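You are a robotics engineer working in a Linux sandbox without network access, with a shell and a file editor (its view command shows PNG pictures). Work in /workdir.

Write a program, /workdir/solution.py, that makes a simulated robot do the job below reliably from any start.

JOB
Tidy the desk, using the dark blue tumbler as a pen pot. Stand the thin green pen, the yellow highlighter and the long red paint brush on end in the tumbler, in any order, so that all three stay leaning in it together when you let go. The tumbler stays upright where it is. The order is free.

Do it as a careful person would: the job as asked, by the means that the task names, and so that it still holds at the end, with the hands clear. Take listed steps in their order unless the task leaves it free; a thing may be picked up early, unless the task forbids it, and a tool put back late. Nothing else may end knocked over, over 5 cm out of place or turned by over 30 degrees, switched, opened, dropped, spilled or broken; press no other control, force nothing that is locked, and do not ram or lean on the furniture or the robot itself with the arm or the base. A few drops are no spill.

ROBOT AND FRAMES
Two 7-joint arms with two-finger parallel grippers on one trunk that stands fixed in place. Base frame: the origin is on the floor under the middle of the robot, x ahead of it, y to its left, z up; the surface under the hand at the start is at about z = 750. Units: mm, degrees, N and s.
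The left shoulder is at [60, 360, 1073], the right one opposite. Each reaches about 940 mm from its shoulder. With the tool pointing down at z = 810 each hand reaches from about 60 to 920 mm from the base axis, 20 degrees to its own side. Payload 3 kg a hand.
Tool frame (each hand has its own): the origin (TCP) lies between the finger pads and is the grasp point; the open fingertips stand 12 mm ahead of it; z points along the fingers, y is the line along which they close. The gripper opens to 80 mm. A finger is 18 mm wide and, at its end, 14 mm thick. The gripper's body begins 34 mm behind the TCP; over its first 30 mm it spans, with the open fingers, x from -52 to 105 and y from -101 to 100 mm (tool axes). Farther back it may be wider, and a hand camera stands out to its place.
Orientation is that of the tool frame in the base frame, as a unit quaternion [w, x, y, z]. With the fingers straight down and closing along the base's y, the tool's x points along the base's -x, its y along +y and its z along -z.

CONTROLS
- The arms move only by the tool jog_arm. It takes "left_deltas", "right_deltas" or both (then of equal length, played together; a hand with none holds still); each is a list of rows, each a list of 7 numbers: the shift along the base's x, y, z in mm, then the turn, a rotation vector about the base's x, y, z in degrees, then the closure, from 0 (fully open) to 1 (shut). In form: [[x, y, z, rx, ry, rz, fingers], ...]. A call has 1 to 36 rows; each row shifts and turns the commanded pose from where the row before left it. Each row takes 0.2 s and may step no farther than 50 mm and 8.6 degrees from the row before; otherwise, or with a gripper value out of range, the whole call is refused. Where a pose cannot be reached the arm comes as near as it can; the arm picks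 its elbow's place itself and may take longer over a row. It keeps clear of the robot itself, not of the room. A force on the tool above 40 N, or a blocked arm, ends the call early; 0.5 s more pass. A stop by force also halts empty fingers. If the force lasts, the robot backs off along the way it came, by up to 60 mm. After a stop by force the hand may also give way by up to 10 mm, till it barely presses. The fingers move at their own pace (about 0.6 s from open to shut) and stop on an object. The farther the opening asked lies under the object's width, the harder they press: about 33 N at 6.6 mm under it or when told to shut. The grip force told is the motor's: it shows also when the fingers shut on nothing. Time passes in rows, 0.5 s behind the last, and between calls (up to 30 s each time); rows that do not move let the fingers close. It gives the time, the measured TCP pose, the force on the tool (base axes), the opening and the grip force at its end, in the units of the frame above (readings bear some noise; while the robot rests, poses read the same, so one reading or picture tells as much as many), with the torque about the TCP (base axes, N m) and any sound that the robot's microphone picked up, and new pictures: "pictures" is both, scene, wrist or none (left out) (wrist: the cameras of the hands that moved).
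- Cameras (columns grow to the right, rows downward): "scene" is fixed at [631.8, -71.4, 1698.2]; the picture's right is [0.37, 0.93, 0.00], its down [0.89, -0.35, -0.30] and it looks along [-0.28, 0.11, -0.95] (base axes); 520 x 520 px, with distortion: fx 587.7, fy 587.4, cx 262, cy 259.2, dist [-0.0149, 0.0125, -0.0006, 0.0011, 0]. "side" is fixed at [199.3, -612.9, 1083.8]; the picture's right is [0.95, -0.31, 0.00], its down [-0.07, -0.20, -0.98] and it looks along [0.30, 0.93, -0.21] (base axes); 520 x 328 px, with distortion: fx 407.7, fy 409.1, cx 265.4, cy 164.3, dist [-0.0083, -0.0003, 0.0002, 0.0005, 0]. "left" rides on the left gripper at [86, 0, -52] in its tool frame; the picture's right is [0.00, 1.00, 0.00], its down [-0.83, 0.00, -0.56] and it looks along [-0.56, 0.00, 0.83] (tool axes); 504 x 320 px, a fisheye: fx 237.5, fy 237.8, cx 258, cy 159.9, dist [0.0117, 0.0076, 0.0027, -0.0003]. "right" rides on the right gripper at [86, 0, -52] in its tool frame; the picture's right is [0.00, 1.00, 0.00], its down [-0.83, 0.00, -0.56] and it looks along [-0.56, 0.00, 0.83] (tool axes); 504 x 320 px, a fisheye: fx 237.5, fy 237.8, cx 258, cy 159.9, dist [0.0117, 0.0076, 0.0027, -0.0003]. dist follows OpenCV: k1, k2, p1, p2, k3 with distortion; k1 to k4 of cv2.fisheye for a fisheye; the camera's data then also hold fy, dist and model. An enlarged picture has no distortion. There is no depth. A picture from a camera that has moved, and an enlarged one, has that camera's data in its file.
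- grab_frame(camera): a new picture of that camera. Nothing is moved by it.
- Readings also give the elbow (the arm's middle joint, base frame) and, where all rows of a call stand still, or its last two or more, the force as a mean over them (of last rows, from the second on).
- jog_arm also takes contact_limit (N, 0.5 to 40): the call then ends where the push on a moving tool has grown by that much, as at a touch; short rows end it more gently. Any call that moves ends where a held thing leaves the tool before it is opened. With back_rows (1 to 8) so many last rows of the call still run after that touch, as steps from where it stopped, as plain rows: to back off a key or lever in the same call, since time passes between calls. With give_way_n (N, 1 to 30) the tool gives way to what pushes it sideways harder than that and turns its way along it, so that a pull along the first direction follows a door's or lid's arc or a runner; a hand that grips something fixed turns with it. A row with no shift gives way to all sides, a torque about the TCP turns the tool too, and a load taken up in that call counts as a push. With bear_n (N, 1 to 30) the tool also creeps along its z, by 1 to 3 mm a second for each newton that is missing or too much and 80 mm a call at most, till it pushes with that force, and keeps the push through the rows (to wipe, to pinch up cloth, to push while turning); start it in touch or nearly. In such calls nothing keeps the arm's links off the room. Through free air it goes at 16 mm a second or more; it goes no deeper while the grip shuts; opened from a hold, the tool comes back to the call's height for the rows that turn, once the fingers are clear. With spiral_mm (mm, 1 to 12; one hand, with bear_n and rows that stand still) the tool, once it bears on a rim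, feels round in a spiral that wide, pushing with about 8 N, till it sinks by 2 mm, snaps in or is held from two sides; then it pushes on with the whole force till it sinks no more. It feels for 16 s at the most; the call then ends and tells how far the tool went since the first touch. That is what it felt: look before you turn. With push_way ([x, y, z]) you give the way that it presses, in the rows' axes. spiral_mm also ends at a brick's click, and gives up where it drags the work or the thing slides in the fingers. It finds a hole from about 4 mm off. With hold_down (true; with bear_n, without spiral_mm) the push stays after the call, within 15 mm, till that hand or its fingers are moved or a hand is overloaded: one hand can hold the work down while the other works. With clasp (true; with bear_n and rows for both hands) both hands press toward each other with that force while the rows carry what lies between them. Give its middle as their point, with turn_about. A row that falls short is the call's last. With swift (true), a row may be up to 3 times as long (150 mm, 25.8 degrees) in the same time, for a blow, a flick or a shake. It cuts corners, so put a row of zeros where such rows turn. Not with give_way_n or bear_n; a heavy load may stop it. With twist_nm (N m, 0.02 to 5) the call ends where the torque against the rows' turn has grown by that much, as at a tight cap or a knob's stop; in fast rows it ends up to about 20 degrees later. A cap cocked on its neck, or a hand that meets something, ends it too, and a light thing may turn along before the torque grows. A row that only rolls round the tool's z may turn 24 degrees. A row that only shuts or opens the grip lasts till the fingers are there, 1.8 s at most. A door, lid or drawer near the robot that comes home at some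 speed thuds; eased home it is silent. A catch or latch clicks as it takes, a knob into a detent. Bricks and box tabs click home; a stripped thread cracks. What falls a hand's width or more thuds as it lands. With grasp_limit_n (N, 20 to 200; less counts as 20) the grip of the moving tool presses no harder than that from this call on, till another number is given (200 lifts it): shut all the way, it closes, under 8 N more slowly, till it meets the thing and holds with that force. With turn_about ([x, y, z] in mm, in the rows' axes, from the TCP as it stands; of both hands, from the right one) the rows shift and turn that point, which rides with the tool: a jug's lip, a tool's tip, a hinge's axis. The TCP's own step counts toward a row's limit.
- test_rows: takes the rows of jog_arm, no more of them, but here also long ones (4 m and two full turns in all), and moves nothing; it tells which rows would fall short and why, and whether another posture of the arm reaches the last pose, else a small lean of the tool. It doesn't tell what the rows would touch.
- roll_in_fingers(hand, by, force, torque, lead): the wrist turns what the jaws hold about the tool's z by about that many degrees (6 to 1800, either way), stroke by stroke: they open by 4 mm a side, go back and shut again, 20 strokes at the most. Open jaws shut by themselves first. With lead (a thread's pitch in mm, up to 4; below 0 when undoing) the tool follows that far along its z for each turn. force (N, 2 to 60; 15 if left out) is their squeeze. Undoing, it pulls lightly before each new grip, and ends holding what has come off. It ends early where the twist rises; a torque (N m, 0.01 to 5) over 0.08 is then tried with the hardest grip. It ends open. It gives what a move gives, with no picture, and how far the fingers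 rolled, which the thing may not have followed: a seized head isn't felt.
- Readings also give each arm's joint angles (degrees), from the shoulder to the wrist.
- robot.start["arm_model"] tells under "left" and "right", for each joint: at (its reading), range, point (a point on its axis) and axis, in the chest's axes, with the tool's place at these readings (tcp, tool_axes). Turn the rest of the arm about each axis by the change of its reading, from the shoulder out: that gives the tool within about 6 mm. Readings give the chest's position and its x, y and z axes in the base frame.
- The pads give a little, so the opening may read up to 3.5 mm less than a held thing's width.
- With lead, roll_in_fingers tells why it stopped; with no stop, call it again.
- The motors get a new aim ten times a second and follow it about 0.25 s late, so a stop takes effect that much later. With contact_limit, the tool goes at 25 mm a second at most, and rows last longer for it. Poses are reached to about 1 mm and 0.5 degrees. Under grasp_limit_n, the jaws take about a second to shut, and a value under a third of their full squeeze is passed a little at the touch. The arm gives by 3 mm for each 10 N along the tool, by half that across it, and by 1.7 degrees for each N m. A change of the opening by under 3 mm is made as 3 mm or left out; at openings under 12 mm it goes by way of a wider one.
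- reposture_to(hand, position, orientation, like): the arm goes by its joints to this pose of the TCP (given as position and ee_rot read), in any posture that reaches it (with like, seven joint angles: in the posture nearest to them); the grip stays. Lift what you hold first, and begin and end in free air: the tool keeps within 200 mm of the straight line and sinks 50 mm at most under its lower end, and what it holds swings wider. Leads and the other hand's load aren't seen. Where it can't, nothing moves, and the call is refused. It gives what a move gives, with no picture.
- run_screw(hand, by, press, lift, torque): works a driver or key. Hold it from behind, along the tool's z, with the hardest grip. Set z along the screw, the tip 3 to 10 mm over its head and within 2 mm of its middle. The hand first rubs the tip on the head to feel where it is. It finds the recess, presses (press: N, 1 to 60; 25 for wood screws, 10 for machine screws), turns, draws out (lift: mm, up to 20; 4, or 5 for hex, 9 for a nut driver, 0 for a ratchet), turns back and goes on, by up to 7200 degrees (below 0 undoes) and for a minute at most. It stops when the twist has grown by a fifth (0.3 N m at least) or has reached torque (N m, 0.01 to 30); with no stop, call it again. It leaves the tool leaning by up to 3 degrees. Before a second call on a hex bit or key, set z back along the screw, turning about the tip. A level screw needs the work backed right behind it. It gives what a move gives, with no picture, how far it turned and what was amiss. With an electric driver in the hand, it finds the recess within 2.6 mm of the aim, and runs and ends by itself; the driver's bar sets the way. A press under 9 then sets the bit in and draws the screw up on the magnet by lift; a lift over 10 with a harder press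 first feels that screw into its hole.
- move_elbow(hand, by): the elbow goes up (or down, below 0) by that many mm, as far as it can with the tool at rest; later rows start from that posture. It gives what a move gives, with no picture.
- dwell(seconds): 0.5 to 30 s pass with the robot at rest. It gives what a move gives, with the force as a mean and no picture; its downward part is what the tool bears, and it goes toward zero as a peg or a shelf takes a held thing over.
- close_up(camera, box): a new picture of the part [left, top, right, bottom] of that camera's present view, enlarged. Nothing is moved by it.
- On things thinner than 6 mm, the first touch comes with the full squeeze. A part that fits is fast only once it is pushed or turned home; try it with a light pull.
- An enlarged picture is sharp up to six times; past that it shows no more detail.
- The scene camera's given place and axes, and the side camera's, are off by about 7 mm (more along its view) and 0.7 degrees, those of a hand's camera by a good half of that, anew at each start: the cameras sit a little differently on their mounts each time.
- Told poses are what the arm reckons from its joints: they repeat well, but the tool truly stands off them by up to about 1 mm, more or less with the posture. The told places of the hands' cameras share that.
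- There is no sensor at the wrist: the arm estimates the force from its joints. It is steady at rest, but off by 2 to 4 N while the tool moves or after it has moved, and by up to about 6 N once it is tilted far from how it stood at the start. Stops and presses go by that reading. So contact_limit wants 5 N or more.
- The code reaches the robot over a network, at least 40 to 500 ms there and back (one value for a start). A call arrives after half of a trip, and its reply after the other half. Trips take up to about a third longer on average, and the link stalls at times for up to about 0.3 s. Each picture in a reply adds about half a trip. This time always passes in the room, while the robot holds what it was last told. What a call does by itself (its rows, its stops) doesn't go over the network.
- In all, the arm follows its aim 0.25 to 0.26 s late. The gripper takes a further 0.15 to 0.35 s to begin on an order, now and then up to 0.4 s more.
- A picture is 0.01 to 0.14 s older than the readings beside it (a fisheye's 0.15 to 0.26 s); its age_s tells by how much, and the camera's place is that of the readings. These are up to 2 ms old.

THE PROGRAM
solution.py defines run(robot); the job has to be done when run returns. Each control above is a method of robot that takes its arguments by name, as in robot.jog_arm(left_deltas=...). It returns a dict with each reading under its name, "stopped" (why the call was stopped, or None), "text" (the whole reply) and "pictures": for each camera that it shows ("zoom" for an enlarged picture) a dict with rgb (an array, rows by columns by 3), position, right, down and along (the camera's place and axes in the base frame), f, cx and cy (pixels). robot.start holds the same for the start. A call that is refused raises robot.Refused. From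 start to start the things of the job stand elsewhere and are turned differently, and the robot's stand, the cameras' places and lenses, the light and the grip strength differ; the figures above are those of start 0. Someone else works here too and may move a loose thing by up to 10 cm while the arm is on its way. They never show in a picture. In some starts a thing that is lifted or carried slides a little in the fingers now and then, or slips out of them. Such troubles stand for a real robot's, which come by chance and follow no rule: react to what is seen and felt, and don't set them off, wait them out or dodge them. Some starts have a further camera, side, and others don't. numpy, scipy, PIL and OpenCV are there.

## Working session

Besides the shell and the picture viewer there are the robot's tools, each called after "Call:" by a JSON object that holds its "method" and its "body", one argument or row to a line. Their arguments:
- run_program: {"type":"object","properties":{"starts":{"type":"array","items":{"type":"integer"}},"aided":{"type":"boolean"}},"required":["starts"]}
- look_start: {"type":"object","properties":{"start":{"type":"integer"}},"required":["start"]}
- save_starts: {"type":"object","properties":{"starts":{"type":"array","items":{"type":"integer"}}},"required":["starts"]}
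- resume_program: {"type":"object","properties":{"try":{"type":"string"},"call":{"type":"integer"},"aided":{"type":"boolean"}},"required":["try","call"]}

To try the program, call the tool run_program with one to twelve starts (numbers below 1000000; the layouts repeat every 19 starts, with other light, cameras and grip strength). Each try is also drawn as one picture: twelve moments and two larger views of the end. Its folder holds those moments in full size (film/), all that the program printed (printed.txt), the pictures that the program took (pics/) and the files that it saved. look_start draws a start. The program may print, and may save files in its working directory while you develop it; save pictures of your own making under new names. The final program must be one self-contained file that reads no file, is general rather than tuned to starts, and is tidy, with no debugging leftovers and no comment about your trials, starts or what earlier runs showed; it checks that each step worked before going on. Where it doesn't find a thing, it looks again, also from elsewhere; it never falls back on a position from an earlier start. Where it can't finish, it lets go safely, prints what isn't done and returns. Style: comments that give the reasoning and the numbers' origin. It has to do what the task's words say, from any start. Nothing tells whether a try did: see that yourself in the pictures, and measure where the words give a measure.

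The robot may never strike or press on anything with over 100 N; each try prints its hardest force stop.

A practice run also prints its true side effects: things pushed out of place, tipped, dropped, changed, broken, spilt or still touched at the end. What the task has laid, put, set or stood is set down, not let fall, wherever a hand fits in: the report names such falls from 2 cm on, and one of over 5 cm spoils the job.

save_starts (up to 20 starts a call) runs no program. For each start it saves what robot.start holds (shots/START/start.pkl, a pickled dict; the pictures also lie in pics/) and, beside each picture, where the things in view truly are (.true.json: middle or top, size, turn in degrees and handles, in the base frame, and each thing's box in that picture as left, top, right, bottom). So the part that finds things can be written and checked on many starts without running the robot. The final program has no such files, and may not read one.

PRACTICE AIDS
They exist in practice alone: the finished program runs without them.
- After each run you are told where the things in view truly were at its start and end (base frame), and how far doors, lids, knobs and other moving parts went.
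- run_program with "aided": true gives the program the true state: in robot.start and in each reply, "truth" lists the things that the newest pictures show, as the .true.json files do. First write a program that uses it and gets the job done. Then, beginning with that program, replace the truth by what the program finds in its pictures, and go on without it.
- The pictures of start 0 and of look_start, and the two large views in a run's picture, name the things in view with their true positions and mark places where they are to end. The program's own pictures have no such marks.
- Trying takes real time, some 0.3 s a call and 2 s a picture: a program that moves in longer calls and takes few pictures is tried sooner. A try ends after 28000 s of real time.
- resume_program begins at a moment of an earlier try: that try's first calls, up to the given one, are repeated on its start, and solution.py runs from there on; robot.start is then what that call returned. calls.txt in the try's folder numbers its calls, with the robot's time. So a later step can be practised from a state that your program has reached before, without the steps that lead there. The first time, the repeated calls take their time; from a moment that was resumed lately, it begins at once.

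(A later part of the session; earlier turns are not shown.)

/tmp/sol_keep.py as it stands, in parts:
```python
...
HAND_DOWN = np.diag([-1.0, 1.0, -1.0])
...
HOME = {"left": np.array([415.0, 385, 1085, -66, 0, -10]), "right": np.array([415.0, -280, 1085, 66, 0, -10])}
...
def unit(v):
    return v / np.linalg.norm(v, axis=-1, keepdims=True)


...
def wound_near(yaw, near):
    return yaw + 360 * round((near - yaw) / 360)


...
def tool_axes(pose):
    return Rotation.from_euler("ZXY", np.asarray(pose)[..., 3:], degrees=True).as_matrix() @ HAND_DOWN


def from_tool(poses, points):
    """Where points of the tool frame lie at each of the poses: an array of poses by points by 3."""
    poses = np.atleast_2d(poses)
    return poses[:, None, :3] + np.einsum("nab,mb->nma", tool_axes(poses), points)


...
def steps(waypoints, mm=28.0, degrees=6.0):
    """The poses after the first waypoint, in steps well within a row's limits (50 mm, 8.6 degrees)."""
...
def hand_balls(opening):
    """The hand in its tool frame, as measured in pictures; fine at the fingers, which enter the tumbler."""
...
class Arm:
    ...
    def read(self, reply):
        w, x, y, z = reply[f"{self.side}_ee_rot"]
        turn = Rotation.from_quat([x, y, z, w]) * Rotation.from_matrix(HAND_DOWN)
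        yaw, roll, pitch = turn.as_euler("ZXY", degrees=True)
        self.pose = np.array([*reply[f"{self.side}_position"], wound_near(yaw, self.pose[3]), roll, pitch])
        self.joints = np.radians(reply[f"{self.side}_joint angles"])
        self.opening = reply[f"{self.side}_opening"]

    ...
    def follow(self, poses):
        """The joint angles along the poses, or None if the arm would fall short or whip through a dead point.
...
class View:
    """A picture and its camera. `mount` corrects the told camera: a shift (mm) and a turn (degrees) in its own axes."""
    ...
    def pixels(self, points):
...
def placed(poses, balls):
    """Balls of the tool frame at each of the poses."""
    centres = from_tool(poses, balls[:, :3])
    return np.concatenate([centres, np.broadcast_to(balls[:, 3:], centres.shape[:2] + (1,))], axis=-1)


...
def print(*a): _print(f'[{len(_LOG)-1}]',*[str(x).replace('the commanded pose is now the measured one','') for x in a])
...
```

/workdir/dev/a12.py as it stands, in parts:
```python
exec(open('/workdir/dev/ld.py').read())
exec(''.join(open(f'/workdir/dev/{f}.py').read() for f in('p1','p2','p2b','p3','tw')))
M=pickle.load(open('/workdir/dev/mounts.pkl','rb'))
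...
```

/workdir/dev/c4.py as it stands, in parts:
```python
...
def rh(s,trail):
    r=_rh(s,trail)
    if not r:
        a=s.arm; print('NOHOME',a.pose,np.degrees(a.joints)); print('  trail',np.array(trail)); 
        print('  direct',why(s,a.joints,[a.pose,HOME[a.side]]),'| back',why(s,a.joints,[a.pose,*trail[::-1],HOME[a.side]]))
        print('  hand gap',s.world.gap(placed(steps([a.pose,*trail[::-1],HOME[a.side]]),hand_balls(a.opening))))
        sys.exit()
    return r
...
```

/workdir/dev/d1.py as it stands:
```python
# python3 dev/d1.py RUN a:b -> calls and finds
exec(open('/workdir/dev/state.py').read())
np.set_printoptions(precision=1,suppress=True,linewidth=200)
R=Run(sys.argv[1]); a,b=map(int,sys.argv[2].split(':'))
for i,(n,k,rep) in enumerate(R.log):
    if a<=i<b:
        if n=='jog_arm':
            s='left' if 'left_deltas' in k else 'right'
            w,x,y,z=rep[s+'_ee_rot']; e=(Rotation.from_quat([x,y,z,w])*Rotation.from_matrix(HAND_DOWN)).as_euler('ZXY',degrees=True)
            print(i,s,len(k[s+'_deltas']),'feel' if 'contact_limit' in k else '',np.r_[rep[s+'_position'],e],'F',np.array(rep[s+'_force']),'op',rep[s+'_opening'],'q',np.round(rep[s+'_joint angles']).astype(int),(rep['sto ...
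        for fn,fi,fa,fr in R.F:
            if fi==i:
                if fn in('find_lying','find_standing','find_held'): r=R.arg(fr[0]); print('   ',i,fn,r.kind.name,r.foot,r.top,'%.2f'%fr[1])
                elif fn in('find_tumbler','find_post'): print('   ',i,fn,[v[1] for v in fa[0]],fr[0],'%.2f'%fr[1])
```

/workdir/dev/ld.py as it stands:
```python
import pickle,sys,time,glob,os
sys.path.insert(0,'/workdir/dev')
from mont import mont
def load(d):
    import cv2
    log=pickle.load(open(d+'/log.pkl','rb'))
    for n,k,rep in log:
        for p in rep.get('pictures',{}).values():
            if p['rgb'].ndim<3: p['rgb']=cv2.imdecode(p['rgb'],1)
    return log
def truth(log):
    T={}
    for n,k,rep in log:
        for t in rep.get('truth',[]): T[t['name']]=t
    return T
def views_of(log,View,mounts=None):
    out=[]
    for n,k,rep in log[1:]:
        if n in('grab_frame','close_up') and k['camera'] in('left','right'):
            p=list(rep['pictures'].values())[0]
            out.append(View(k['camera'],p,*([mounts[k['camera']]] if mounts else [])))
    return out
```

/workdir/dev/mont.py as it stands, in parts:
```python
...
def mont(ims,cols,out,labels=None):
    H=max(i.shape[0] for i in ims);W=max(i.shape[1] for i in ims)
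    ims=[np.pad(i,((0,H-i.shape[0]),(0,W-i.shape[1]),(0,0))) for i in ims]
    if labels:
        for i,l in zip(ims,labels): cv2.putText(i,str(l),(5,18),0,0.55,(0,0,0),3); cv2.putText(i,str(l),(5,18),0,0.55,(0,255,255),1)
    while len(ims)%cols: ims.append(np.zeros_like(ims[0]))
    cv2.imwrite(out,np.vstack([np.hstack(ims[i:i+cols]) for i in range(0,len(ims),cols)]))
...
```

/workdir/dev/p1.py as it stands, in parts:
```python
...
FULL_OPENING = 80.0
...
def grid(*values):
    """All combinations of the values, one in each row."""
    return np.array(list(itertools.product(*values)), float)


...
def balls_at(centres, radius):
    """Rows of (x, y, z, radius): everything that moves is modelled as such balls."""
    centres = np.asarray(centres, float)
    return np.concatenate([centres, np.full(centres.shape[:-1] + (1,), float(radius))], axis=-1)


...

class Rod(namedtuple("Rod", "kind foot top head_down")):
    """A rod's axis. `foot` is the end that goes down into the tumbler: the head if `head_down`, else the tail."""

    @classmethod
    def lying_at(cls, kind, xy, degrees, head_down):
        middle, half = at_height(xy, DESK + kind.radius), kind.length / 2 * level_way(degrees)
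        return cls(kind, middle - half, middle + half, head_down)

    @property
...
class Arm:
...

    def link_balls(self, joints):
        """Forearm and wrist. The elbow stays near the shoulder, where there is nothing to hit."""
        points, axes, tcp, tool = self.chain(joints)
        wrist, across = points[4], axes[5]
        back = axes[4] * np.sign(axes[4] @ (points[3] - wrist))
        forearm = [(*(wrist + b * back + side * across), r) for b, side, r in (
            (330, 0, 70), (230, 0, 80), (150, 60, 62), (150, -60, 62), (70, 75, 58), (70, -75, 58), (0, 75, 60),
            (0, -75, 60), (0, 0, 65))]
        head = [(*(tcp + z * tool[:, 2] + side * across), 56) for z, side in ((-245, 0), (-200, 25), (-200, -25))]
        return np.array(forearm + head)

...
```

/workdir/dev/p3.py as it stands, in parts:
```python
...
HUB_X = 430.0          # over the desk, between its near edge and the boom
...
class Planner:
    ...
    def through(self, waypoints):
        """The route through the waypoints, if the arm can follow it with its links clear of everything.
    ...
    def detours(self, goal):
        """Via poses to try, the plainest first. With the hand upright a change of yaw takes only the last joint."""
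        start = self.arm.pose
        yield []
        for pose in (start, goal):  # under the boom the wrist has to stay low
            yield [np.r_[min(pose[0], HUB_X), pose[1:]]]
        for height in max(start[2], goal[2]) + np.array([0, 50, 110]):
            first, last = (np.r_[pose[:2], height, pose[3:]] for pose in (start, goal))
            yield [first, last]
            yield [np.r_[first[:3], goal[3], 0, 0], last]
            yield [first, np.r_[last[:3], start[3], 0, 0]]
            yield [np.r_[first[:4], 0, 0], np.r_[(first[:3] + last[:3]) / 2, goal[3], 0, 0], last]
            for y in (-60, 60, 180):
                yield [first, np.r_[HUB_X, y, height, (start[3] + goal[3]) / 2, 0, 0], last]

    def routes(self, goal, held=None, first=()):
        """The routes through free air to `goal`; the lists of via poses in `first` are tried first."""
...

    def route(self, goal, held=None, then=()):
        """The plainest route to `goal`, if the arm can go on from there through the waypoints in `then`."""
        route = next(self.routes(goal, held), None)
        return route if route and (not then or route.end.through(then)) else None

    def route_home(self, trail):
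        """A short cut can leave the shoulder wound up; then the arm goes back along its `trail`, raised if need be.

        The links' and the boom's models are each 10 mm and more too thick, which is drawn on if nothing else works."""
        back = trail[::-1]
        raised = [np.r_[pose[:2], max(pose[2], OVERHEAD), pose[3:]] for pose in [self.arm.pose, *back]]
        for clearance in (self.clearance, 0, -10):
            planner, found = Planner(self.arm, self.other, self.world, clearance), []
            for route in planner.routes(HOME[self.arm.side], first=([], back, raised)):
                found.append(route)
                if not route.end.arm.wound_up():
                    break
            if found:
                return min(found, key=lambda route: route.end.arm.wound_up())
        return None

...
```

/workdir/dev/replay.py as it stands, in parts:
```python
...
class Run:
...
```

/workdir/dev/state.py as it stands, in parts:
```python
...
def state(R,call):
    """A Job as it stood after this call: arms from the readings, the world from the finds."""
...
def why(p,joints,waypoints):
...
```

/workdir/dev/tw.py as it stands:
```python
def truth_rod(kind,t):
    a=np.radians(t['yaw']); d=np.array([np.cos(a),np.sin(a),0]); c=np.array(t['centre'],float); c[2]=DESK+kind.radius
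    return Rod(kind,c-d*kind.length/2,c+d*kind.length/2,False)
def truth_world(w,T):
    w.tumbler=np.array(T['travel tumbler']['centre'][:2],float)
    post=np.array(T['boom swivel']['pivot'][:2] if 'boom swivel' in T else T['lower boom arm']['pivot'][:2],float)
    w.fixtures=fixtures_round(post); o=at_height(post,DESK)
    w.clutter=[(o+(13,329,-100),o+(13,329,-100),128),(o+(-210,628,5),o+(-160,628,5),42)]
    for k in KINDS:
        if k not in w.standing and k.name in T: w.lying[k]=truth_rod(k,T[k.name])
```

Call:
{"method": "run_program", "body": {
  "starts": [1],
  "aided": true
}}

```text
start 1: the program ran to its end; ended at 85 s after 36 calls; force stops 0; side effects: none; picture: runs/012_start1/film.png
truly, at the start (base frame, mm): pen middle [459.0, -73.0, 755.0], turned -59.0 degrees; travel tumbler middle [554.0, 163.0, 808.0], turned 71.0 degrees; highlighter middle [350.0, 24.0, 758.0], turned -69.0 degrees; paint brush middle [367.0, 200.0, 756.0], turned 172.0 degrees; microphone middle [650.0, 497.0, 1174.0], turned to -0.0 degrees (shut -35.0, open 35.0); lower boom arm middle [650.0, -206.0, 1029.0], turned to -0.0 degrees (shut -25.0, open 20.0); upper boom arm middle [648.0, 82.0, 1251.0], turned to -0.0 degrees (shut -20.0, open 45.0); computer mouse middle [465.0, 412.0, 773.0], turned -82.0 degrees; black keyboard mute key middle [450.0, 572.0, 774.0], slid to -0.0 (shut 0.0, open 4.0); black keyboard number pad enter key middle [469.0, 572.0, 774.0], slid to -0.0 (shut 0.0, open 4.0); black keyboard calc key middle [488.0, 573.0, 774.0], slid to -0.0 (shut 0.0, open 4.0); black keyboard plus key middle [507.0, 573.0, 774.0], slid to -0.0 (shut 0.0, open 4.0); black keyboard number pad minus key middle [526.0, 574.0,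 774.0], slid to -0.0 (shut 0.0, open 4.0); black keyboard rec key middle [545.0, 574.0, 774.0], slid to -0.0 (shut 0.0, open 4.0); black keyboard number pad dot key middle [449.0, 591.0, 774.0], slid to -0.0 (shut 0.0, open 4.0); black keyboard number pad three key middle [468.0, 591.0, 774.0], slid to -0.0 (shut 0.0, open 4.0)
truly, at the end (base frame, mm): pen middle [459.0, -73.0, 755.0], turned -59.0 degrees; travel tumbler middle [554.0, 163.0, 808.0], turned 71.0 degrees; highlighter middle [350.0, 24.0, 758.0], turned -69.0 degrees; paint brush middle [367.0, 200.0, 756.0], turned 172.0 degrees; lower boom arm middle [650.0, -206.0, 1029.0], turned to -0.0 degrees (shut -25.0, open 20.0); microphone middle [650.0, 497.0, 1174.0], turned to -0.0 degrees (shut -35.0, open 35.0); computer mouse middle [465.0, 412.0, 773.0], turned -82.0 degrees; black keyboard mute key middle [450.0, 572.0, 774.0], slid to -0.0 (shut 0.0, open 4.0); black keyboard number pad enter key middle [469.0, 572.0, 774.0], slid to -0.0 (shut 0.0, open 4.0); black keyboard calc key middle [488.0, 573.0, 774.0], slid to -0.0 (shut 0.0, open 4.0); boom swivel middle [650.0, -215.0, 806.0], turned to -0.0 degrees (shut -20.0, open 75.0); black keyboard number pad dot key middle [449.0, 591.0, 774.0], slid to -0.0 (shut 0.0, open 4.0); black keyboard plus key middle [507.0, 573.0, 774.0], slid to -0.0 (shut 0.0, open 4.0); black keyboard number pad three key middle [468.0, 591.0, 774.0], slid to -0.0 (shut 0.0, open 4.0); black keyboard number pad minus key middle [526.0, 574.0, 774.0], slid to -0.0 (shut 0.0, open 4.0); black keyboard number pad six key middle [487.0, 592.0, 774.0], slid to -0.0 (shut 0.0, open 4.0)
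truly, parts that move: microphone turns from -35 (shut) to 35 (open) degrees: -0 at the start, -0 to -0 on the way, -0 at the end; lower boom arm turns from -25 (shut) to 20 (open) degrees: -0 at the start, -0 to -0 on the way, -0 at the end; upper boom arm turns from -20 (shut) to 45 (open) degrees: -0 at the start, -0 to -0 on the way, -0 at the end; black keyboard mute key slides from 0 (shut) to 4 (open) mm: -0 at the start, -0 to -0 on the way, -0 at the end; black keyboard number pad enter key slides from 0 (shut) to 4 (open) mm: -0 at the start, -0 to -0 on the way, -0 at the end; black keyboard calc key slides from 0 (shut) to 4 (open) mm: -0 at the start, -0 to -0 on the way, -0 at the end; black keyboard plus key slides from 0 (shut) to 4 (open) mm: -0 at the start, -0 to -0 on the way, -0 at the end; black keyboard number pad minus key slides from 0 (shut) to 4 (open) mm: -0 at the start, -0 to -0 on the way, -0 at the end
```

```bash
cd /workdir; export OMP_NUM_THREADS=1; cp /tmp/sol_keep.py solution.py; cat > dev/d5.py <<'E'
exec(open('/workdir/dev/replay.py').read())
ims=[];lab=[]
for side,pose,p in pickle.load(open('runs/012_start1/hand.pkl','rb')):
    v=View('left',p); im=p['rgb'][...,::-1].copy()
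    b=placed(pose,hand_balls(80))[0]
    across = unit(np.cross(b[:, :3] - v.origin, v.axes[:, 2] + 1e-3)); c=v.pixels(b[:,:3]); r=np.linalg.norm(v.pixels(b[:,:3]+across*b[:,3:])-c,axis=-1)
    m=np.zeros(im.shape[:2],np.uint8)
    for cc,rr in zip(c,r): cv2.circle(m,tuple(int(x) for x in cc),int(rr),1,-1)
    cv2.drawContours(im,cv2.findContours(m,cv2.RETR_EXTERNAL,cv2.CHAIN_APPROX_NONE)[0],-1,(0,0,255),1)
    for pt,col in (((0,100,-110),(0,255,0)),((-31,78,-112),(255,0,0))):
        cv2.circle(im,tuple(int(x) for x in v.pixels(from_tool(pose,np.array([pt],float))[0,0])),4,col,-1)
    ims.append(np.ascontiguousarray(im[::-1,::-1])); lab.append(f'{side} yaw {pose[3]:.0f}')
mont(ims,4,'/workdir/m.png',lab)
E
python3 dev/d5.py
```

```text
(no output)
```

View /workdir/m.png

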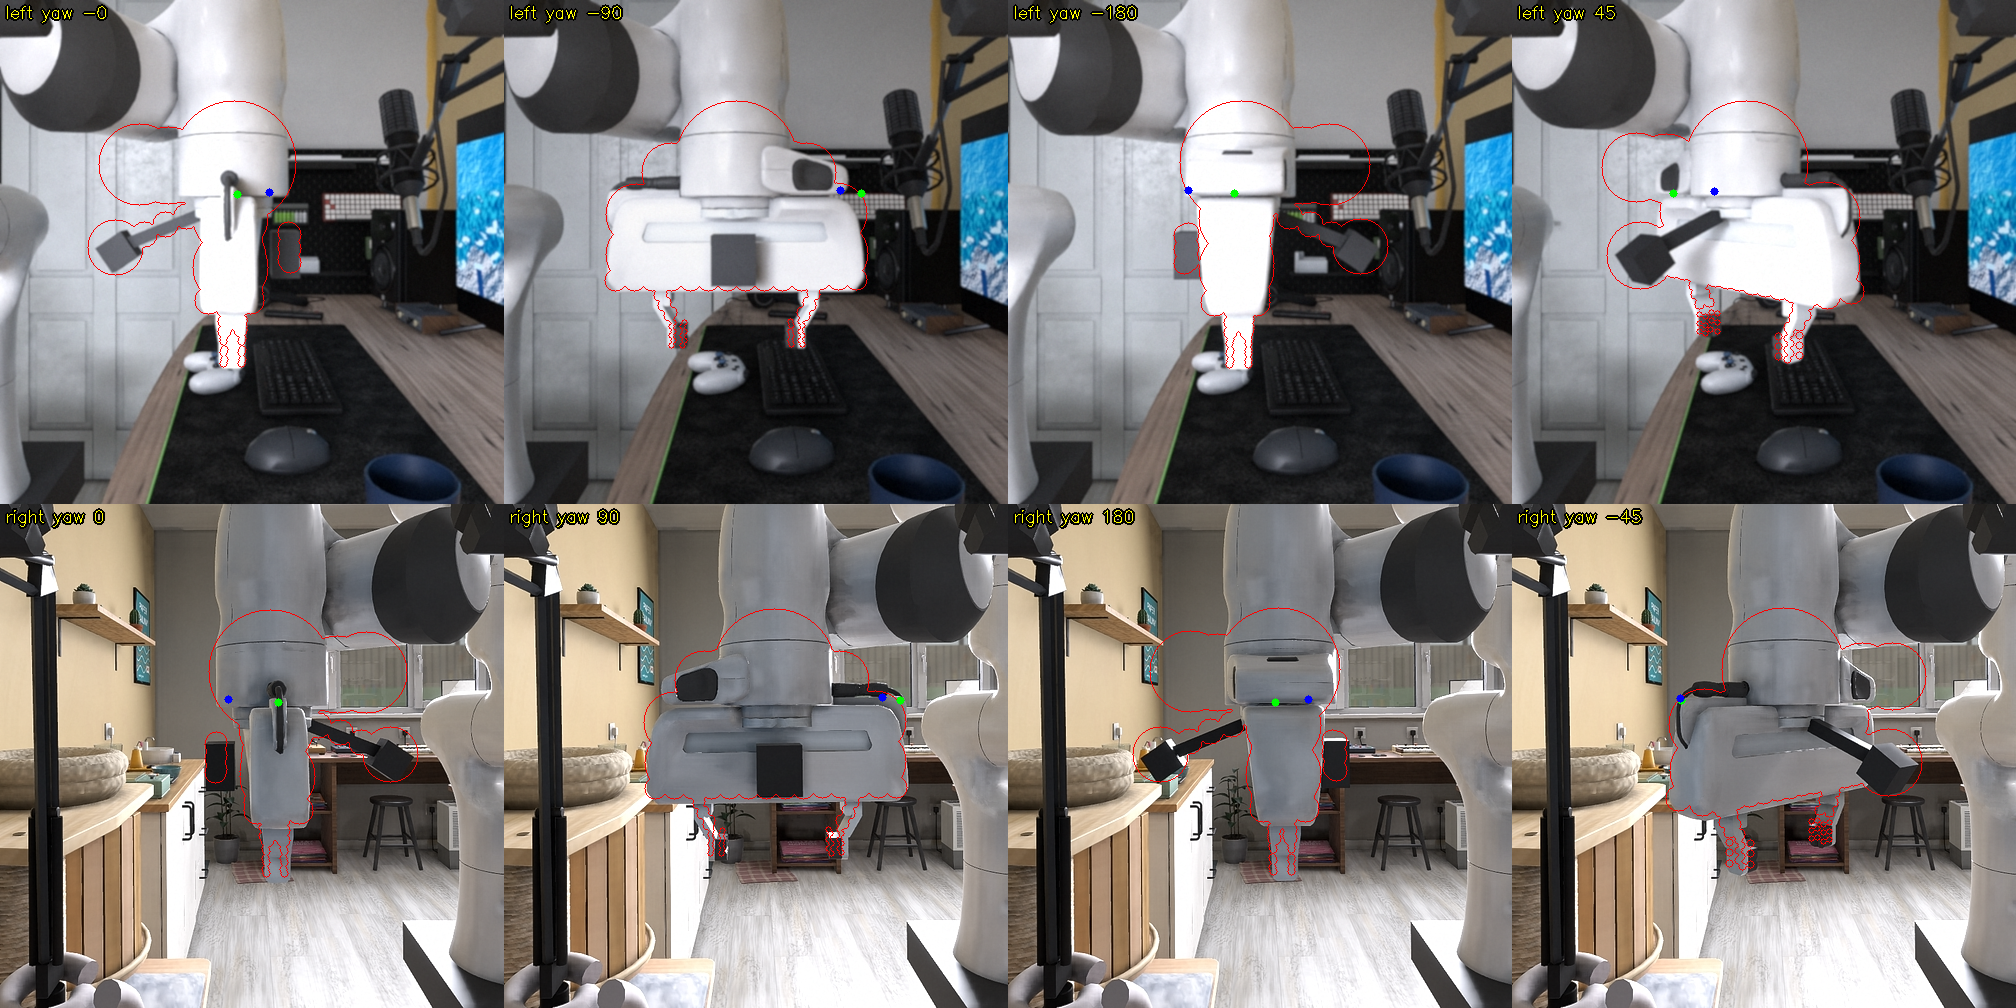

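```bash
cd /workdir; export OMP_NUM_THREADS=1; grep -n 'hand_balls' dev/p*.py dev/mock.py | cut -c1-170; cat > dev/d2.py <<'E'
exec(open('/workdir/dev/state.py').read())
R=Run('runs/011_start36')
def poses_of(call):
    job=state(R,call-1); a=job.arms[1]; D=np.array(R.log[call][1]['right_deltas']); p=a.pose.copy(); r=Rotation.from_matrix(tool_axes(p)); out=[]
    for row in D:
        r=Rotation.from_rotvec(row[3:6],degrees=True)*r; e=(r*Rotation.from_matrix(HAND_DOWN)).as_euler('ZXY',degrees=True)
        p=np.r_[p[:3]+row[:3],wound_near(e[0],p[3]),e[1:]]; out.append(p)
    P=np.array([a.pose,*out]); d=np.diff(P,axis=0); keep=[i+1 for i in range(len(d)-1) if np.abs(d[i]-d[i+1]).max()>.3]
    return a,[P[i] for i in keep]+[P[-1]]
a,t1=poses_of(229); a,t2=poses_of(248); print(np.array(t1+t2))
print(np.degrees(a.follow(steps([a.pose,*t2]))).round()[-14:])
job=state(R,263); b=job.arms[1]; p=job.planners[1]; trail=t1+t2
print(why(p,b.joints,[b.pose,*trail[::-1],HOME['right']]))
E
python3 dev/d2.py; cat dev/mock.py | head -120
```

```text
dev/p1.py:139:def hand_balls(opening):
dev/p3.py:90:        links, hand = np.array([arm.link_balls(joints) for joints in track]), placed(poses, hand_balls(FULL_OPENING))
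dev/p3.py:115:        balls, kind = hand_balls(self.arm.opening), held and held.kind
dev/p3.py:117:            balls = np.vstack([hand_balls(2 * kind.radius), held.balls()])
dev/p3.py:154:        return self.world.gap(placed(descent, hand_balls(opening)), kind).min()
dev/p3.py:186:        balls = np.vstack([hand_balls(FULL_OPENING), held.balls()])
dev/p3.py:244:        mouth, hand = self.mouth(kind), hand_balls(2 * kind.radius + RELEASE_PLAY)
dev/p3.py:263:        hand = hand_balls(2 * held.kind.radius + RELEASE_PLAY)
dev/p4.py:44:            view.hide(placed(each.pose, hand_balls(each.opening))[0])
dev/mock.py:103:            hand=b.put(hand_balls(b.opening)); rod=b.held and s.world_rod(b); kind=rod and rod.kind
[[ 402.8  168.1  875.   161.8   -0.    40. ]
 [ 430.   -63.7 1032.6   36.     1.   -59.6]
 [ 591.9  -63.7 1032.6   36.     1.   -59.6]]
[[  20.   -7.   27.  147.   63.   17.  -78.]
 [  22.   -9.   26.  147.   75.   14.  -84.]
 [  24.  -10.   26.  147.   89.   10.  -93.]
 [  24.  -10.   25.  146.  105.    8. -105.]
 [  22.  -11.   27.  145.  124.    6. -120.]
 [  16.  -13.   30.  144.  141.    7. -135.]
 [   9.  -16.   35.  145.  155.    9. -146.]
 [  -2.  -22.   46.  147.  163.   12. -146.]
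 [  -6.  -17.   47.  144.  161.   12. -148.]
 [  -9.  -12.   47.  140.  160.   12. -151.]
 [ -13.   -7.   48.  135.  160.   11. -155.]
 [ -15.   -2.   49.  131.  161.   10. -160.]
 [ -17.    4.   49.  126.  162.    8. -166.]
 [ -16.    9.   47.  121.  163.    6. -171.]]
kin@5/55 q=[  39.   -1.   -5.  131.  163.    9. -164.]
# offline dry run: a kinematic mock of the robot, the finders replaced by noisy truth
import sys,time,pickle,json,glob,traceback
for _f in ('p1','p2','p2b','p3','p4'): exec(compile(open(f'/workdir/dev/{_f}.py').read(),_f,'exec'))
np.set_printoptions(precision=0,suppress=True,linewidth=200)
LAY=pickle.load(open('/workdir/dev/layouts.pkl','rb'))
def truth_rod(kind,t):
    return Rod.lying_at(kind,t['centre'][:2],t['yaw'],False)
class Body(Arm):
    def step(s,pos,R,extra=None):
        def ln(J,e): return J.T@np.linalg.solve(J@J.T+1e-5*np.eye(6),e)
        q=s.joints
        for _ in range(8):
            pts,ax,tcp,tool=s.chain(q); e=np.r_[(pos-tcp)/1000,cv2.Rodrigues(R@tool.T)[0][:,0]]
            if np.abs(e).max()<2e-4: break
            J=np.c_[np.cross(ax,tcp-pts)/1000,ax].T; st=ln(J,e); st*=min(1,0.15/np.abs(st).max())
            al=np.clip(st,*(s.limits.T-q)); fr=al==st
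            if not fr.all(): st=al*~fr+ln(J*fr,e-J@(al*~fr))
            q=np.clip(q+st,*s.limits.T)
        s.joints=q; _,_,s.pos,s.R=s.chain(q)
        ok=np.linalg.norm(s.pos-pos)<3 and np.linalg.norm(cv2.Rodrigues(R@s.R.T)[0])<0.03
        if ok: s.pos,s.R=pos,R
        return ok
    def elbow(s):
        for _ in range(200):
            pts,ax,tcp,tool=s.chain(s.joints); J=np.c_[np.cross(ax,tcp-pts)/1000,ax].T; n=np.linalg.svd(J)[2][-1]
            z=[s.chain(s.joints+d*0.02*n)[0][3,2] for d in(-1,0,1)]; k=int(np.argmax(z))
            q=s.joints+(k-1)*0.02*n
            if k==1 or (q<s.limits[:,0]).any() or (q>s.limits[:,1]).any(): break
            s.joints=q; s.step(s.pos,s.R)
    def put(s,b): return np.c_[s.pos+b[:,:3]@s.R.T,b[:,3]]
class Mock:
    class Refused(Exception): pass
    def __init__(s,layout,seed,scatter):
        s.rng=np.random.default_rng(seed); s.start=pickle.load(open(f'/workdir/shots/{layout}/start.pkl','rb')); T=LAY[layout]
        s.w=w=World(); w.post=np.array(T['boom swivel' if 'boom swivel' in T else 'lower boom arm']['pivot'][:2]); w.fixtures=fixtures_round(w.post)
        w.tumbler=np.array(T['travel tumbler']['centre'][:2]); w.lying={k:truth_rod(k,T[k.name]) for k in KINDS}
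        a,b,c,d=at_height(w.post+np.array([(71,349),(15,390),(-45,309),(12,268)]),DESK+7)
        w.clutter=[(a+u*(d-a),b+u*(c-b),8) for u in np.linspace(0,1,8)]
        s.b={h:Body(s,h) for h in('left','right')}
        for b in s.b.values(): b.pos,b.R=b.pose[:3].copy(),tool_axes(b.pose); b.held=None; b.step(b.pos,b.R)
        s.notes=[]; s.calls=0; s.scatter=scatter; s.moves=1 if scatter else 0; s.slip=None; s.slips=2 if scatter else 0
        for _ in range(scatter-1): s.disturb(KINDS[s.rng.integers(3)] if s.rng.random()<.7 else None)
    def on_desk(s,pts):
        o=np.float32([(-415,680),(-380,300),(-325,100),(-305,45),(-260,12),(300,10),(300,680)])
        return min(cv2.pointPolygonTest(o,tuple(map(float,p[:2]-s.w.post)),True) for p in pts)
    def disturb(s,kind,rod=None,far=100):
        w=s.w
        for _ in range(200):
            a=s.rng.uniform(0,360); sh=level_way(a)*s.rng.uniform(.3,1)*far
            if kind is None:
                t=w.tumbler; w.tumbler=None; st,w.standing=w.standing,{}; c=t+sh[:2]
                ok=w.gap(balls_at([at_height(c,DESK+10),at_height(c,RIM-30)],40))>10 and s.on_desk([c])>45; w.standing=st
                w.tumbler=c if ok else t
                if ok: w.standing={k:r.moved(sh) for k,r in st.items()}; return s.note(f'tumbler moved to {c-w.post}',False)
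            else:
                r=rod or w.lying[kind]; r=Rod.lying_at(kind,r.middle[:2]+sh[:2],bearing(r.way)+s.rng.normal(0,20),r.head_down)
                if w.gap(r.balls(),kind)>(1 if rod else 8) and s.on_desk([r.foot,r.top])>5: w.lying[kind]=r; return s.note(f'{kind.name} now at {r.middle[:2]-w.post} {bearing(r.way):.0f}',False)
        if rod: w.lying[kind]=Rod.lying_at(kind,w.post+(-230,250),0,False)
    def note(s,t,bad=True):
        t=('!! ' if bad else '   ')+t
        if not s.notes or s.notes[-1][:22]!=t[:22]: s.notes.append(t); print(t)
    def reply(s,stopped=None):
        s.calls+=1; r={'stopped':stopped,'pictures':{'left':0,'right':0,'zoom':0}}
        for h,b in s.b.items():
            x,y,z,w=Rotation.from_matrix(b.R).as_quat()
            r.update({f'{h}_position':b.pos.tolist(),f'{h}_ee_rot':[w,x,y,z],f'{h}_joint angles':np.degrees(b.joints).tolist(),f'{h}_opening':b.opening})
        return r
    def dwell(s,**k): return s.reply()
    grab_frame=close_up=dwell
    def move_elbow(s,hand,by): s.b[hand].elbow(); return s.reply()
    def world_rod(s,b): return b.held._replace(foot=b.pos+b.R@b.held.foot,top=b.pos+b.R@b.held.top)
    def jaws(s,b,c):
        o=80*(1-c); w=s.w
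        if c==1 and not b.held:
            b.opening=0.
            for k,r in list(w.lying.items()):
                if segment_distance(b.pos*(1,1,0),r.foot*(1,1,0),r.top*(1,1,0))<9 and b.pos[2]<DESK+22:
                    yaw=bearing(-b.R[:,0]); 
                    if r.way@level_way(yaw)<0: r=r.with_foot(not r.head_down)
                    r=squared(r,np.r_[b.pos,yaw]); f,t=(np.array([r.foot,r.top])-b.pos)@b.R
                    b.held=r._replace(foot=f,top=t); del w.lying[k]; b.opening=2*k.radius-1
                    s.slip=s.rng.integers(3,14) if s.slips and s.rng.random()<.3 else None
                    s.pivot=s.rng.normal(0,6) if s.scatter and s.rng.random()<.3 else 0
                    break
        elif c<1:
            b.opening=o
            if b.held:
                r=s.world_rod(b); b.held=None; k=r.kind; low=min(r.foot[2],r.top[2])
                if np.linalg.norm(r.foot[:2]-w.tumbler)<30 and r.way[2]>.8:
                    if low>FLOOR+20: s.note(f'{k.name} fell {low-FLOOR:.0f} into the tumbler')
                    lean=unit(r.way[:2]+1e-6); c=r.foot[:2]+np.linspace(0,70,141)[:,None]*lean; c=c[np.linalg.norm(c-w.tumbler,axis=1)<37-k.radius][-1]
                    f=at_height(r.foot[:2],FLOOR); w.standing[k]=r._replace(foot=f,top=f+k.length*unit(at_height(c,RIM)-f))
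                else:
                    if low>DESK+25: s.note(f'{k.name} fell {low-DESK:.0f}')
                    w.lying[k]=Rod.lying_at(k,r.middle[:2]+s.rng.normal(0,3,2),bearing(r.way)+s.rng.normal(0,3),r.head_down)
    def jog_arm(s,left_deltas=None,right_deltas=None,contact_limit=None):
        side='left' if left_deltas else 'right'; b=s.b[side]; o=s.b['right' if left_deltas else 'left']; w=s.w; rows=np.array(left_deltas or right_deltas)
        assert len(rows)<=36 and np.linalg.norm(rows[:,:3],axis=1).max()<=50 and np.linalg.norm(rows[:,3:6],axis=1).max()<=8.6,'refused'
        for row in rows:
            if row[6]!=b.closure: b.closure=row[6]; s.jaws(b,row[6])
            p0,R0,q0=b.pos,b.R,b.joints
            if not b.step(p0+row[:3],Rotation.from_rotvec(row[3:6],degrees=True).as_matrix()@R0): s.note(f'{side} fell short q={np.degrees(b.joints)}'); return s.reply()
            hand=b.put(hand_balls(b.opening)); rod=b.held and s.world_rod(b); kind=rod and rod.kind
            deep=DESK-min(lowest(hand[:24]),lowest(hand[:]) ,99999 if not rod else min(lowest(rod.balls()),rod.foot[2]-3 if rod.way[2]>.8 else 9999))
            if deep>1.0 and row[2]<0:
                if not contact_limit: s.note(f'{side} hit the desk')
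                b.step(b.pos+UP*(deep-1),b.R); return s.reply('touch')
            g=w.gap(hand,None,True)
            if g<-1.5 and not(w.standing and np.linalg.norm(b.pos[:2]-w.tumbler)<75 and b.pos[2]<960 and b.opening>2 and not rod): s.note(f'{side} hand hits by {-g:.0f} at {b.pos-at_height(w.tumbler,0)} from the tumbler')
            if rod:
                st,w.standing=w.standing,{}; g=w.gap(rod.balls(),None,True); w.standing=st
                if g<-3: s.note(f'held rod hits by {-g:.0f} at {rod.foot-at_height(w.tumbler,0)}')
            L=b.link_balls(b.joints)
            if w.gap(L)<0 : s.note(f'{side} links hit by {-w.gap(L):.0f}')
            if capsule_gap(L,o.capsules())<-15: s.note('arms touch')
            if rod and row[2]>10 and s.pivot:
                r=Rotation.from_euler('y',s.pivot,degrees=True); b.held=b.held._replace(foot=r.apply(b.held.foot),top=r.apply(b.held.top)); s.pivot=0
            if rod and s.slip is not None and np.abs(row[:3]).max()>8:
                s.slip-=1
                if s.slip<=0:
```

```bash
cd /workdir; export OMP_NUM_THREADS=1; python3 - <<'E'
import re
s=open('dev/p1.py').read()
old=s[s.index('def hand_balls(opening):'):s.index('class Rod(')]
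new='''def hand_balls(side, opening):
    """A hand in its tool frame, as measured in pictures; fine at the fingers, which enter the tumbler."""
    gap = opening / 2
    pads = balls_at(grid((-6.5, 6.5), (gap + 3, gap + 11.5), (9, 1.5, -6)), 3)
    flare = balls_at([(x, gap + y, z) for x in (-5.5, 5.5) for y, z in ((13, -14), (18, -22), (21, -30))], 5)
    finger = np.vstack([pads, flare])
    left = np.vstack([
        finger, finger * (1, -1, 1, 1),
        balls_at(grid((-13, 13), np.linspace(-93, 93, 14), (-43,)), 9),      # the body's front edges
        balls_at(grid((0,), np.linspace(-80, 80, 7), (-62, -94)), 25),       # the body
        balls_at(grid((-44,), (-9, 9), (-56, -67, -78)), 9),                 # the block on its back
        balls_at([(95, 0, -68)], 23),                                        # the camera
        balls_at([(72, 0, -78), (55, 0, -86), (38, 0, -92)], 11),            # its stalk
        balls_at([(0, 0, -135)], 52),                                        # the last link
        balls_at(grid((-23, 0, 23), (45, 61, 77), (-117, -135)), 13),        # its handle
    ])
    return left if side == "left" else left * (1, -1, 1, 1)


'''
s=s.replace(old,new)
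s=s.replace('''    def link_balls(self, joints):''','''    def hand(self, opening):
        return hand_balls(self.side, opening)

    def link_balls(self, joints):''')
open('dev/p1.py','w').write(s)
s=open('dev/p3.py').read()
s=s.replace('placed(poses, hand_balls(FULL_OPENING))\n        other','placed(poses, arm.hand(FULL_OPENING))\n        other').replace('hand_balls(','self.arm.hand(')
open('dev/p3.py','w').write(s)
s=open('dev/p4.py').read()
s=s.replace('hand_balls(each.opening)','each.hand(each.opening)')
open('dev/p4.py','w').write(s)
for f in ('mock','state','c4'):
    s=open(f'dev/{f}.py').read()
    s=s.replace('hand_balls(b.opening)','b.hand(b.opening)').replace('hand_balls(80)','arm.hand(80)').replace('hand_balls(a.opening)','a.hand(a.opening)')
    open(f'dev/{f}.py','w').write(s)
E
cat >> dev/d2.py <<'E'
for aside in (-80,-40,20,40,60,80):
  for x in (430,):
    via=np.r_[x,b.pose[1],1010,b.pose[3]+aside,b.pose[4:]]
    print(aside,why(p,b.joints,[b.pose,via,HOME['right']]), why(p,b.joints,[b.pose,np.r_[via[:3],b.pose[3:]],via,np.r_[via[:4],0,0],HOME['right']]))
E
python3 dev/d2.py | tail -n 6
```

```text
-80 kin@0/35 q=[  36.    5.   -7.  132.  159.   17. -161.] kin@1/48 q=[  38.    1.   -7.  135.  162.   17. -165.]
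-40 kin@1/22 q=[  33.    6.   -2.  135.  164.   17. -154.] kin@1/34 q=[  38.    1.   -7.  135.  162.   17. -165.]
20 kin@6/14 q=[  45.  -21.   -8.  156.  113.   16. -127.] kin@1/27 q=[  38.    1.   -7.  135.  162.   17. -165.]
40 ok kin@1/30 q=[  38.    1.   -7.  135.  162.   17. -165.]
60 ok kin@1/34 q=[  38.    1.   -7.  135.  162.   17. -165.]
80 ok kin@1/38 q=[  38.    1.   -7.  135.  162.   17. -165.]
```

```bash
cd /workdir; export OMP_NUM_THREADS=1; python3 - <<'E'
s=open('dev/p3.py').read()
s=s.replace('''            for y in (-60, 60, 180):
''','''            for aside in (-50, 50):  # round the dead point of a straight wrist
                yield [np.r_[min(start[0], HUB_X), first[1:3], start[3] + aside, start[4:]]]
            for y in (-60, 60, 180):
''')
old=s[s.index('    def route(self, goal'):s.index('    def route_home')]
new='''    def route(self, goal, held=None, then=()):
        """The plainest route to `goal`, if the arm can go on from there through the waypoints in `then`, and home."""
        route = next(self.routes(goal, held), None)
        if route and then:
            beyond = route.end.through(then)
            back = [*route.waypoints[::-1], self.arm.pose]
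            return route if beyond and any(beyond.end.routes(HOME[self.arm.side], first=([], back))) else None
        return route

'''
s=s.replace(old,new)
open('dev/p3.py','w').write(s)
E
python3 dev/d1.py runs/011_start25 60:270 | grep -v 'find_lying\|find_tumbler' | cut -c1-150 | awk 'NR>28' | head -120
```

```text
125 right 2  [ 427.9   37.2 1020.    60.    -0.3  -40.9] F [ 0.3 -1.   0.4] op 15.9 q [ 37  -4  17 142  75   4 -78] 
126 right 1  [ 427.    36.2 1018.1   60.1    0.2  -43.3] F [0.9 0.3 1.9] op 15.9 q [ 38  -3  17 140  88   4 -91] 
    130 find_held highlighter [84.1  0.  78.6] [-11.5   0.    2.8] 0.96
131 right 1  [ 428.    37.3 1019.3   60.    -0.1  -41.5] F [ 0.3 -0.1  0.5] op 15.9 q [ 38  -4  17 141  78   4 -81] 
    135 find_held highlighter [84.6  0.  78.6] [-11.2   0.    3.1] 1.04
136 right 10 feel [428.1  35.7 972.5  59.6  -0.1 -41.4] F [ 0.  -1.7  0.7] op 15.9 q [  38    3   17  136  105    2 -109] 
    140 find_held highlighter [85.  0. 75.] [-12.7   0.    2. ] 1.25
141 right 5 feel [431.1  43.8 953.1  60.1   0.  -41.6] F [-0.1 -2.   0.6] op 15.9 q [  39    7   16  132  115    2 -120] 
142 right 16 feel [424.6  30.7 875.7  60.1   0.1 -41.6] F [ 1.3 -0.9  0.2] op 15.9 q [  47   16    4  131  141   10 -150] 
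143 right 17 feel [423.6  29.4 867.   60.    0.1 -41.6] F [ 0.8 -3.5  1.3] op 15.9 q [  47   17    3  131  143   10 -152] stopped in row 16 (right han
144 right 1  [423.7  29.5 867.8  60.    0.1 -41.6] F [ 1.  -1.   1.2] op 15.9 q [  47   17    3  131  143   10 -152] 
145 right 1  [423.4  30.  868.   59.6  -0.2 -41.5] F [-1.2 -1.5  2.1] op 24.1 q [  48   17    2  130  144   10 -153] 
146 right 6  [400.3  -9.7 981.   59.7  -0.2 -41.5] F [-1.3 -1.6  0.2] op 24.1 q [  47   -6    8  146  106    4 -110] 
147 right 15  [ 414.9 -280.1 1084.5   66.1   -0.1   -9.9] F [-0.8 -0.5  0.3] op 24.1 q [  8 -37   2 153  11  59 -62] 
148 right 1  [ 415.  -280.  1084.5   66.1   -0.1   -9.9] F [-0.8 -0.7  0.2] op 79.5 q [  8 -37   2 153  11  59 -62] 
155 right 6  [ 415.2 -280.  1084.6   88.7    0.4  -30.2] F [ 0.7 -2.2  0.4] op 79.5 q [ 18 -36 -17 153  23  61 -96] 
    157 find_standing highlighter [418.7  22.2 753. ] [439.1  42.7 871.5] 32.33
158 right 1  [ 415.3 -280.3 1084.9   88.6    0.2  -30.2] F [ 1.  -1.1  0. ] op 25.8 q [ 18 -36 -17 153  23  61 -96] 
159 right 33  [ 339.4 -151.1  873.7  -91.6    0.1   39.7] F [ 1.3 -2.1  1.9] op 25.8 q [ -2 -11  33 166  93  38  38] 
162 right 1  [ 338.9 -150.4  874.6  -91.5   -0.1   40.1] F [ 1.5 -2.3  1.4] op 25.8 q [ -2 -11  32 166  93  39  38] 
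163 right 18 feel [ 339.1 -149.7  788.6  -91.4   -0.2   40. ] F [ 0.3 -1.3  0.4] op 25.8 q [ -5  14  33 158 108  29  12] 
166 right 1  [ 341.  -150.   788.5  -91.5   -0.1   40.1] F [ 0.7 -1.5 -1.3] op 25.8 q [ -5  14  33 157 108  29  12] 
167 right 3 feel [ 340.3 -150.2  774.5  -91.4    0.2   39.7] F [-1.5 -2.7  0.5] op 25.8 q [ -4  18  31 156 110  28   7] 
168 right 19 feel [ 340.6 -150.1  765.4  -91.4    0.2   40.2] F [ 2.4 -1.   0.8] op 25.8 q [ -4  20  30 155 112  28   4] stopped in row 15 (right hand
169 right 1  [ 340.8 -150.   766.4  -91.3    0.3   40.1] F [ 3.3 -1.7  1.7] op 25.8 q [ -4  20  30 155 112  28   5] 
172 right 1  [ 340.8 -149.9  766.4  -91.3    0.4   40.2] F [ 3.3 -1.7  1.7] op 11.3 q [ -4  20  30 155 112  28   5] 
173 right 4  [ 340.4 -150.4  874.9  -91.4    0.2   40. ] F [ 1.3 -2.2  0.5] op 11.3 q [ -4 -11  35 166  93  39  38] 
178 right 29  [ 418.4   29.8 1028.    59.9    0.2  -38.7] F [ 1.8 -2.3  0.9] op 11.3 q [ 43  -8  10 146  59   6 -63] 
    182 find_held pen [88.3 -0.1 92.6] [-18.5  -0.1  -1. ] 1.24
183 right 1  [ 419.3   31.4 1032.6   60.4    0.1  -37.3] F [-0.4 -2.3 -0.1] op 11.3 q [ 41  -8  12 146  52   8 -56] 
    187 find_held pen [88.3 -0.1 92.6] [-18.5  -0.1  -1. ] 1.21
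188 right 10 feel [417.2  32.2 984.7  59.8   0.1 -37.5] F [ 1.5 -0.3 -0.3] op 11.3 q [ 46  -1  10 143  76   3 -79] 
    192 find_held pen [88.2 -0.1 92.1] [-18.8  -0.1  -1.2] 1.28
193 right 5 feel [426.   33.6 966.   59.8  -0.1 -37.9] F [-1.  -2.3 -0.2] op 11.3 q [ 45   3  10 139  89   2 -93] 
194 right 16 feel [417.9  21.  889.   59.8  -0.1 -37.9] F [ 1.3 -1.7  0.5] op 11.3 q [  50   13    2  133  130    5 -136] 
195 right 18 feel [416.8  20.2 879.   60.3   0.1 -37.7] F [2.8 0.3 0.4] op 11.0 q [  51   14    2  133  131    6 -138] stopped in row 17 (right hand):
196 right 1  [417.   20.  880.2  60.4   0.1 -37.7] F [ 0.5 -0.8 -1.6] op 11.0 q [  50   14    2  133  131    6 -138] 
197 right 1  [416.9  20.1 880.1  60.4  -0.3 -37.5] F [ 1.7 -1.4 -0.2] op 17.1 q [  51   14    1  132  131    6 -138] 
198 right 6  [395.8 -17.4 994.9  60.4  -0.2 -37.4] F [-0.6 -1.9  0.9] op 17.1 q [ 47 -11   7 152  75   5 -80] 
199 right 10  [ 414.9 -280.5 1085.9   66.    -0.1  -10.2] F [0.1 0.1 0. ] op 17.1 q [  9 -38   0 153  10  59 -62] 
200 right 1  [ 414.7 -280.6 1086.    65.9   -0.3  -10.1] F [-0.3 -0.2 -0.1] op 79.5 q [  9 -37   0 153  10  59 -62] 
207 right 6  [ 415.2 -279.8 1084.5   88.5    0.2  -30. ] F [ 1.3 -1.8  0.7] op 79.5 q [ 18 -36 -17 153  23  61 -95] 
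    209 find_standing highlighter [419.1  23.  753. ] [439.4  42.7 871.7] 27.05
    209 find_standing pen [410.7   8.6 753. ] [421.1  66.  882.5] 59.50
210 right 1  [ 415.1 -280.  1084.4   88.4    0.2  -29.9] F [ 0.8 -3.   1.2] op 28.1 q [ 18 -36 -17 153  23  61 -95] 
211 right 30  [ 375.6  144.8  875.4 -172.1    0.2   39.9] F [-1.3 -1.4  2.7] op 28.1 q [ 42  23  21 124 -83  38 -57] 
214 right 1  [ 372.9  144.8  875.2 -171.3   -0.    40.1] F [-0.9 -0.6  1. ] op 28.1 q [ 42  23  21 124 -84  38 -57] 
215 right 18 feel [ 373.1  144.4  788.5 -171.3   -0.    40.1] F [-0.3 -1.9 -0.3] op 28.1 q [ 45  35  18 120 -96  39 -46] 
218 right 1  [ 371.6  144.2  789.4 -171.3   -0.    40.1] F [ 0.8 -2.   0.9] op 28.1 q [ 45  35  18 120 -96  39 -46] 
219 right 4 feel [ 371.9  144.2  773.2 -171.8    0.2   39.7] F [ 0.4 -0.7  1.5] op 28.1 q [ 45  37  17 118 -97  39 -44] 
220 right 17 feel [ 372.1  144.7  765.6 -171.3   -0.    39.9] F [ 1.4 -2.   2.1] op 28.1 q [ 45  38  17 118 -98  39 -43] stopped in row 15 (right hand
221 right 1  [ 372.6  143.8  766.5 -171.3   -0.    39.9] F [ 0.8 -1.2  1.3] op 28.1 q [ 45  38  17 118 -98  39 -43] 
224 right 1  [ 372.6  143.9  766.5 -171.3   -0.    39.7] F [ 0.8 -1.1  1.2] op 13.3 q [ 45  38  17 118 -98  39 -43] 
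225 right 4  [ 372.5  143.9  874.9 -171.6    0.    39.8] F [-0.4 -0.8 -1.5] op 13.3 q [ 42  23  21 125 -84  38 -57] 
230 right 33  [ 389.3   -8.6 1051.3   84.3   -7.1  -57.7] F [ 1.6 -1.8 -1. ] op 13.3 q [  35  -19    8  152   99   33 -128] 
    234 find_held paint brush [107.    0.  110.8] [-28.8   0.  -11.9] 1.14
235 right 1  [ 390.2   -8.3 1055.    84.2   -7.1  -55.2] F [ 3.3 -2.7 -0.2] op 13.3 q [  35  -20    9  151   95   31 -124] 
    239 find_held paint brush [104.9   0.  113. ] [-28.3   0.  -12.5] 1.20
240 right 10 feel [ 390.6   -8.3 1007.2   84.2   -7.1  -55.3] F [ 2.2 -3.6  1.2] op 13.3 q [  34  -13    9  151  105   32 -136] 
    244 find_held paint brush [104.7   0.  113.2] [-28.6   0.  -12.2] 1.26
245 right 6 feel [403.5 -20.6 988.9  83.7  -7.4 -55.1] F [ 1.5 -0.2  0. ] op 13.3 q [  33  -10    8  151  106   33 -140] 
246 right 16 feel [415.  -10.8 912.3  84.1  -7.2 -55.3] F [ 0.4 -0.7  1.2] op 13.3 q [  31    4    8  146  117   36 -156] 
247 right 19 feel [415.7 -10.8 905.7  84.1  -7.2 -55.3] F [ 1.6 -3.   3.1] op 13.3 q [  31    5    8  146  117   36 -158] stopped in row 14 (right han
248 right 1  [415.7 -10.9 905.7  84.1  -7.2 -55.3] F [ 1.7 -2.5  1.6] op 13.3 q [  31    5    8  146  117   36 -158] 
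249 right 1  [415.8 -10.9 906.2  84.1  -7.2 -55.3] F [ 1.9 -1.6  0. ] op 19.1 q [  31    5    8  146  117   36 -158] 
250 right 6  [ 404.5  -67.7 1005.4   84.2   -7.1  -55.2] F [ 0.8 -2.7  0.8] op 19.1 q [  28  -18    6  156   96   38 -135] 
251 right 36  [ 375.9  144.   900.7 -171.7   -0.3   39.9] F [-0.6 -1.3  1.7] op 19.1 q [ 38  20  24 125 -81  38 -60] 
252 right 36  [ 414.3 -279.8 1085.3   65.9    0.2   -9.7] F [ 0.3 -0.2 -0.7] op 19.1 q [  6 -37   3 153  12  60 -63] 
253 right 1  [ 414.7 -279.5 1085.2   66.     0.1   -9.7] F [-0.6 -0.5  0.3] op 80.0 q [  6 -37   3 153  12  60 -63] 
260 right 6  [ 415.1 -280.1 1084.9   88.9    0.2  -30.1] F [ 0.  -1.3 -0.4] op 80.0 q [ 17 -36 -16 153  24  62 -97] 
    262 find_standing highlighter [418.9  24.8 753. ] [440.2  45.6 871.3] 28.62
    262 find_standing pen [411.    9.4 753. ] [420.4  63.5 883.9] 60.59
    262 find_standing paint brush [437.6  17.9 753. ] [369.   21.8 922.6] 63.24
```

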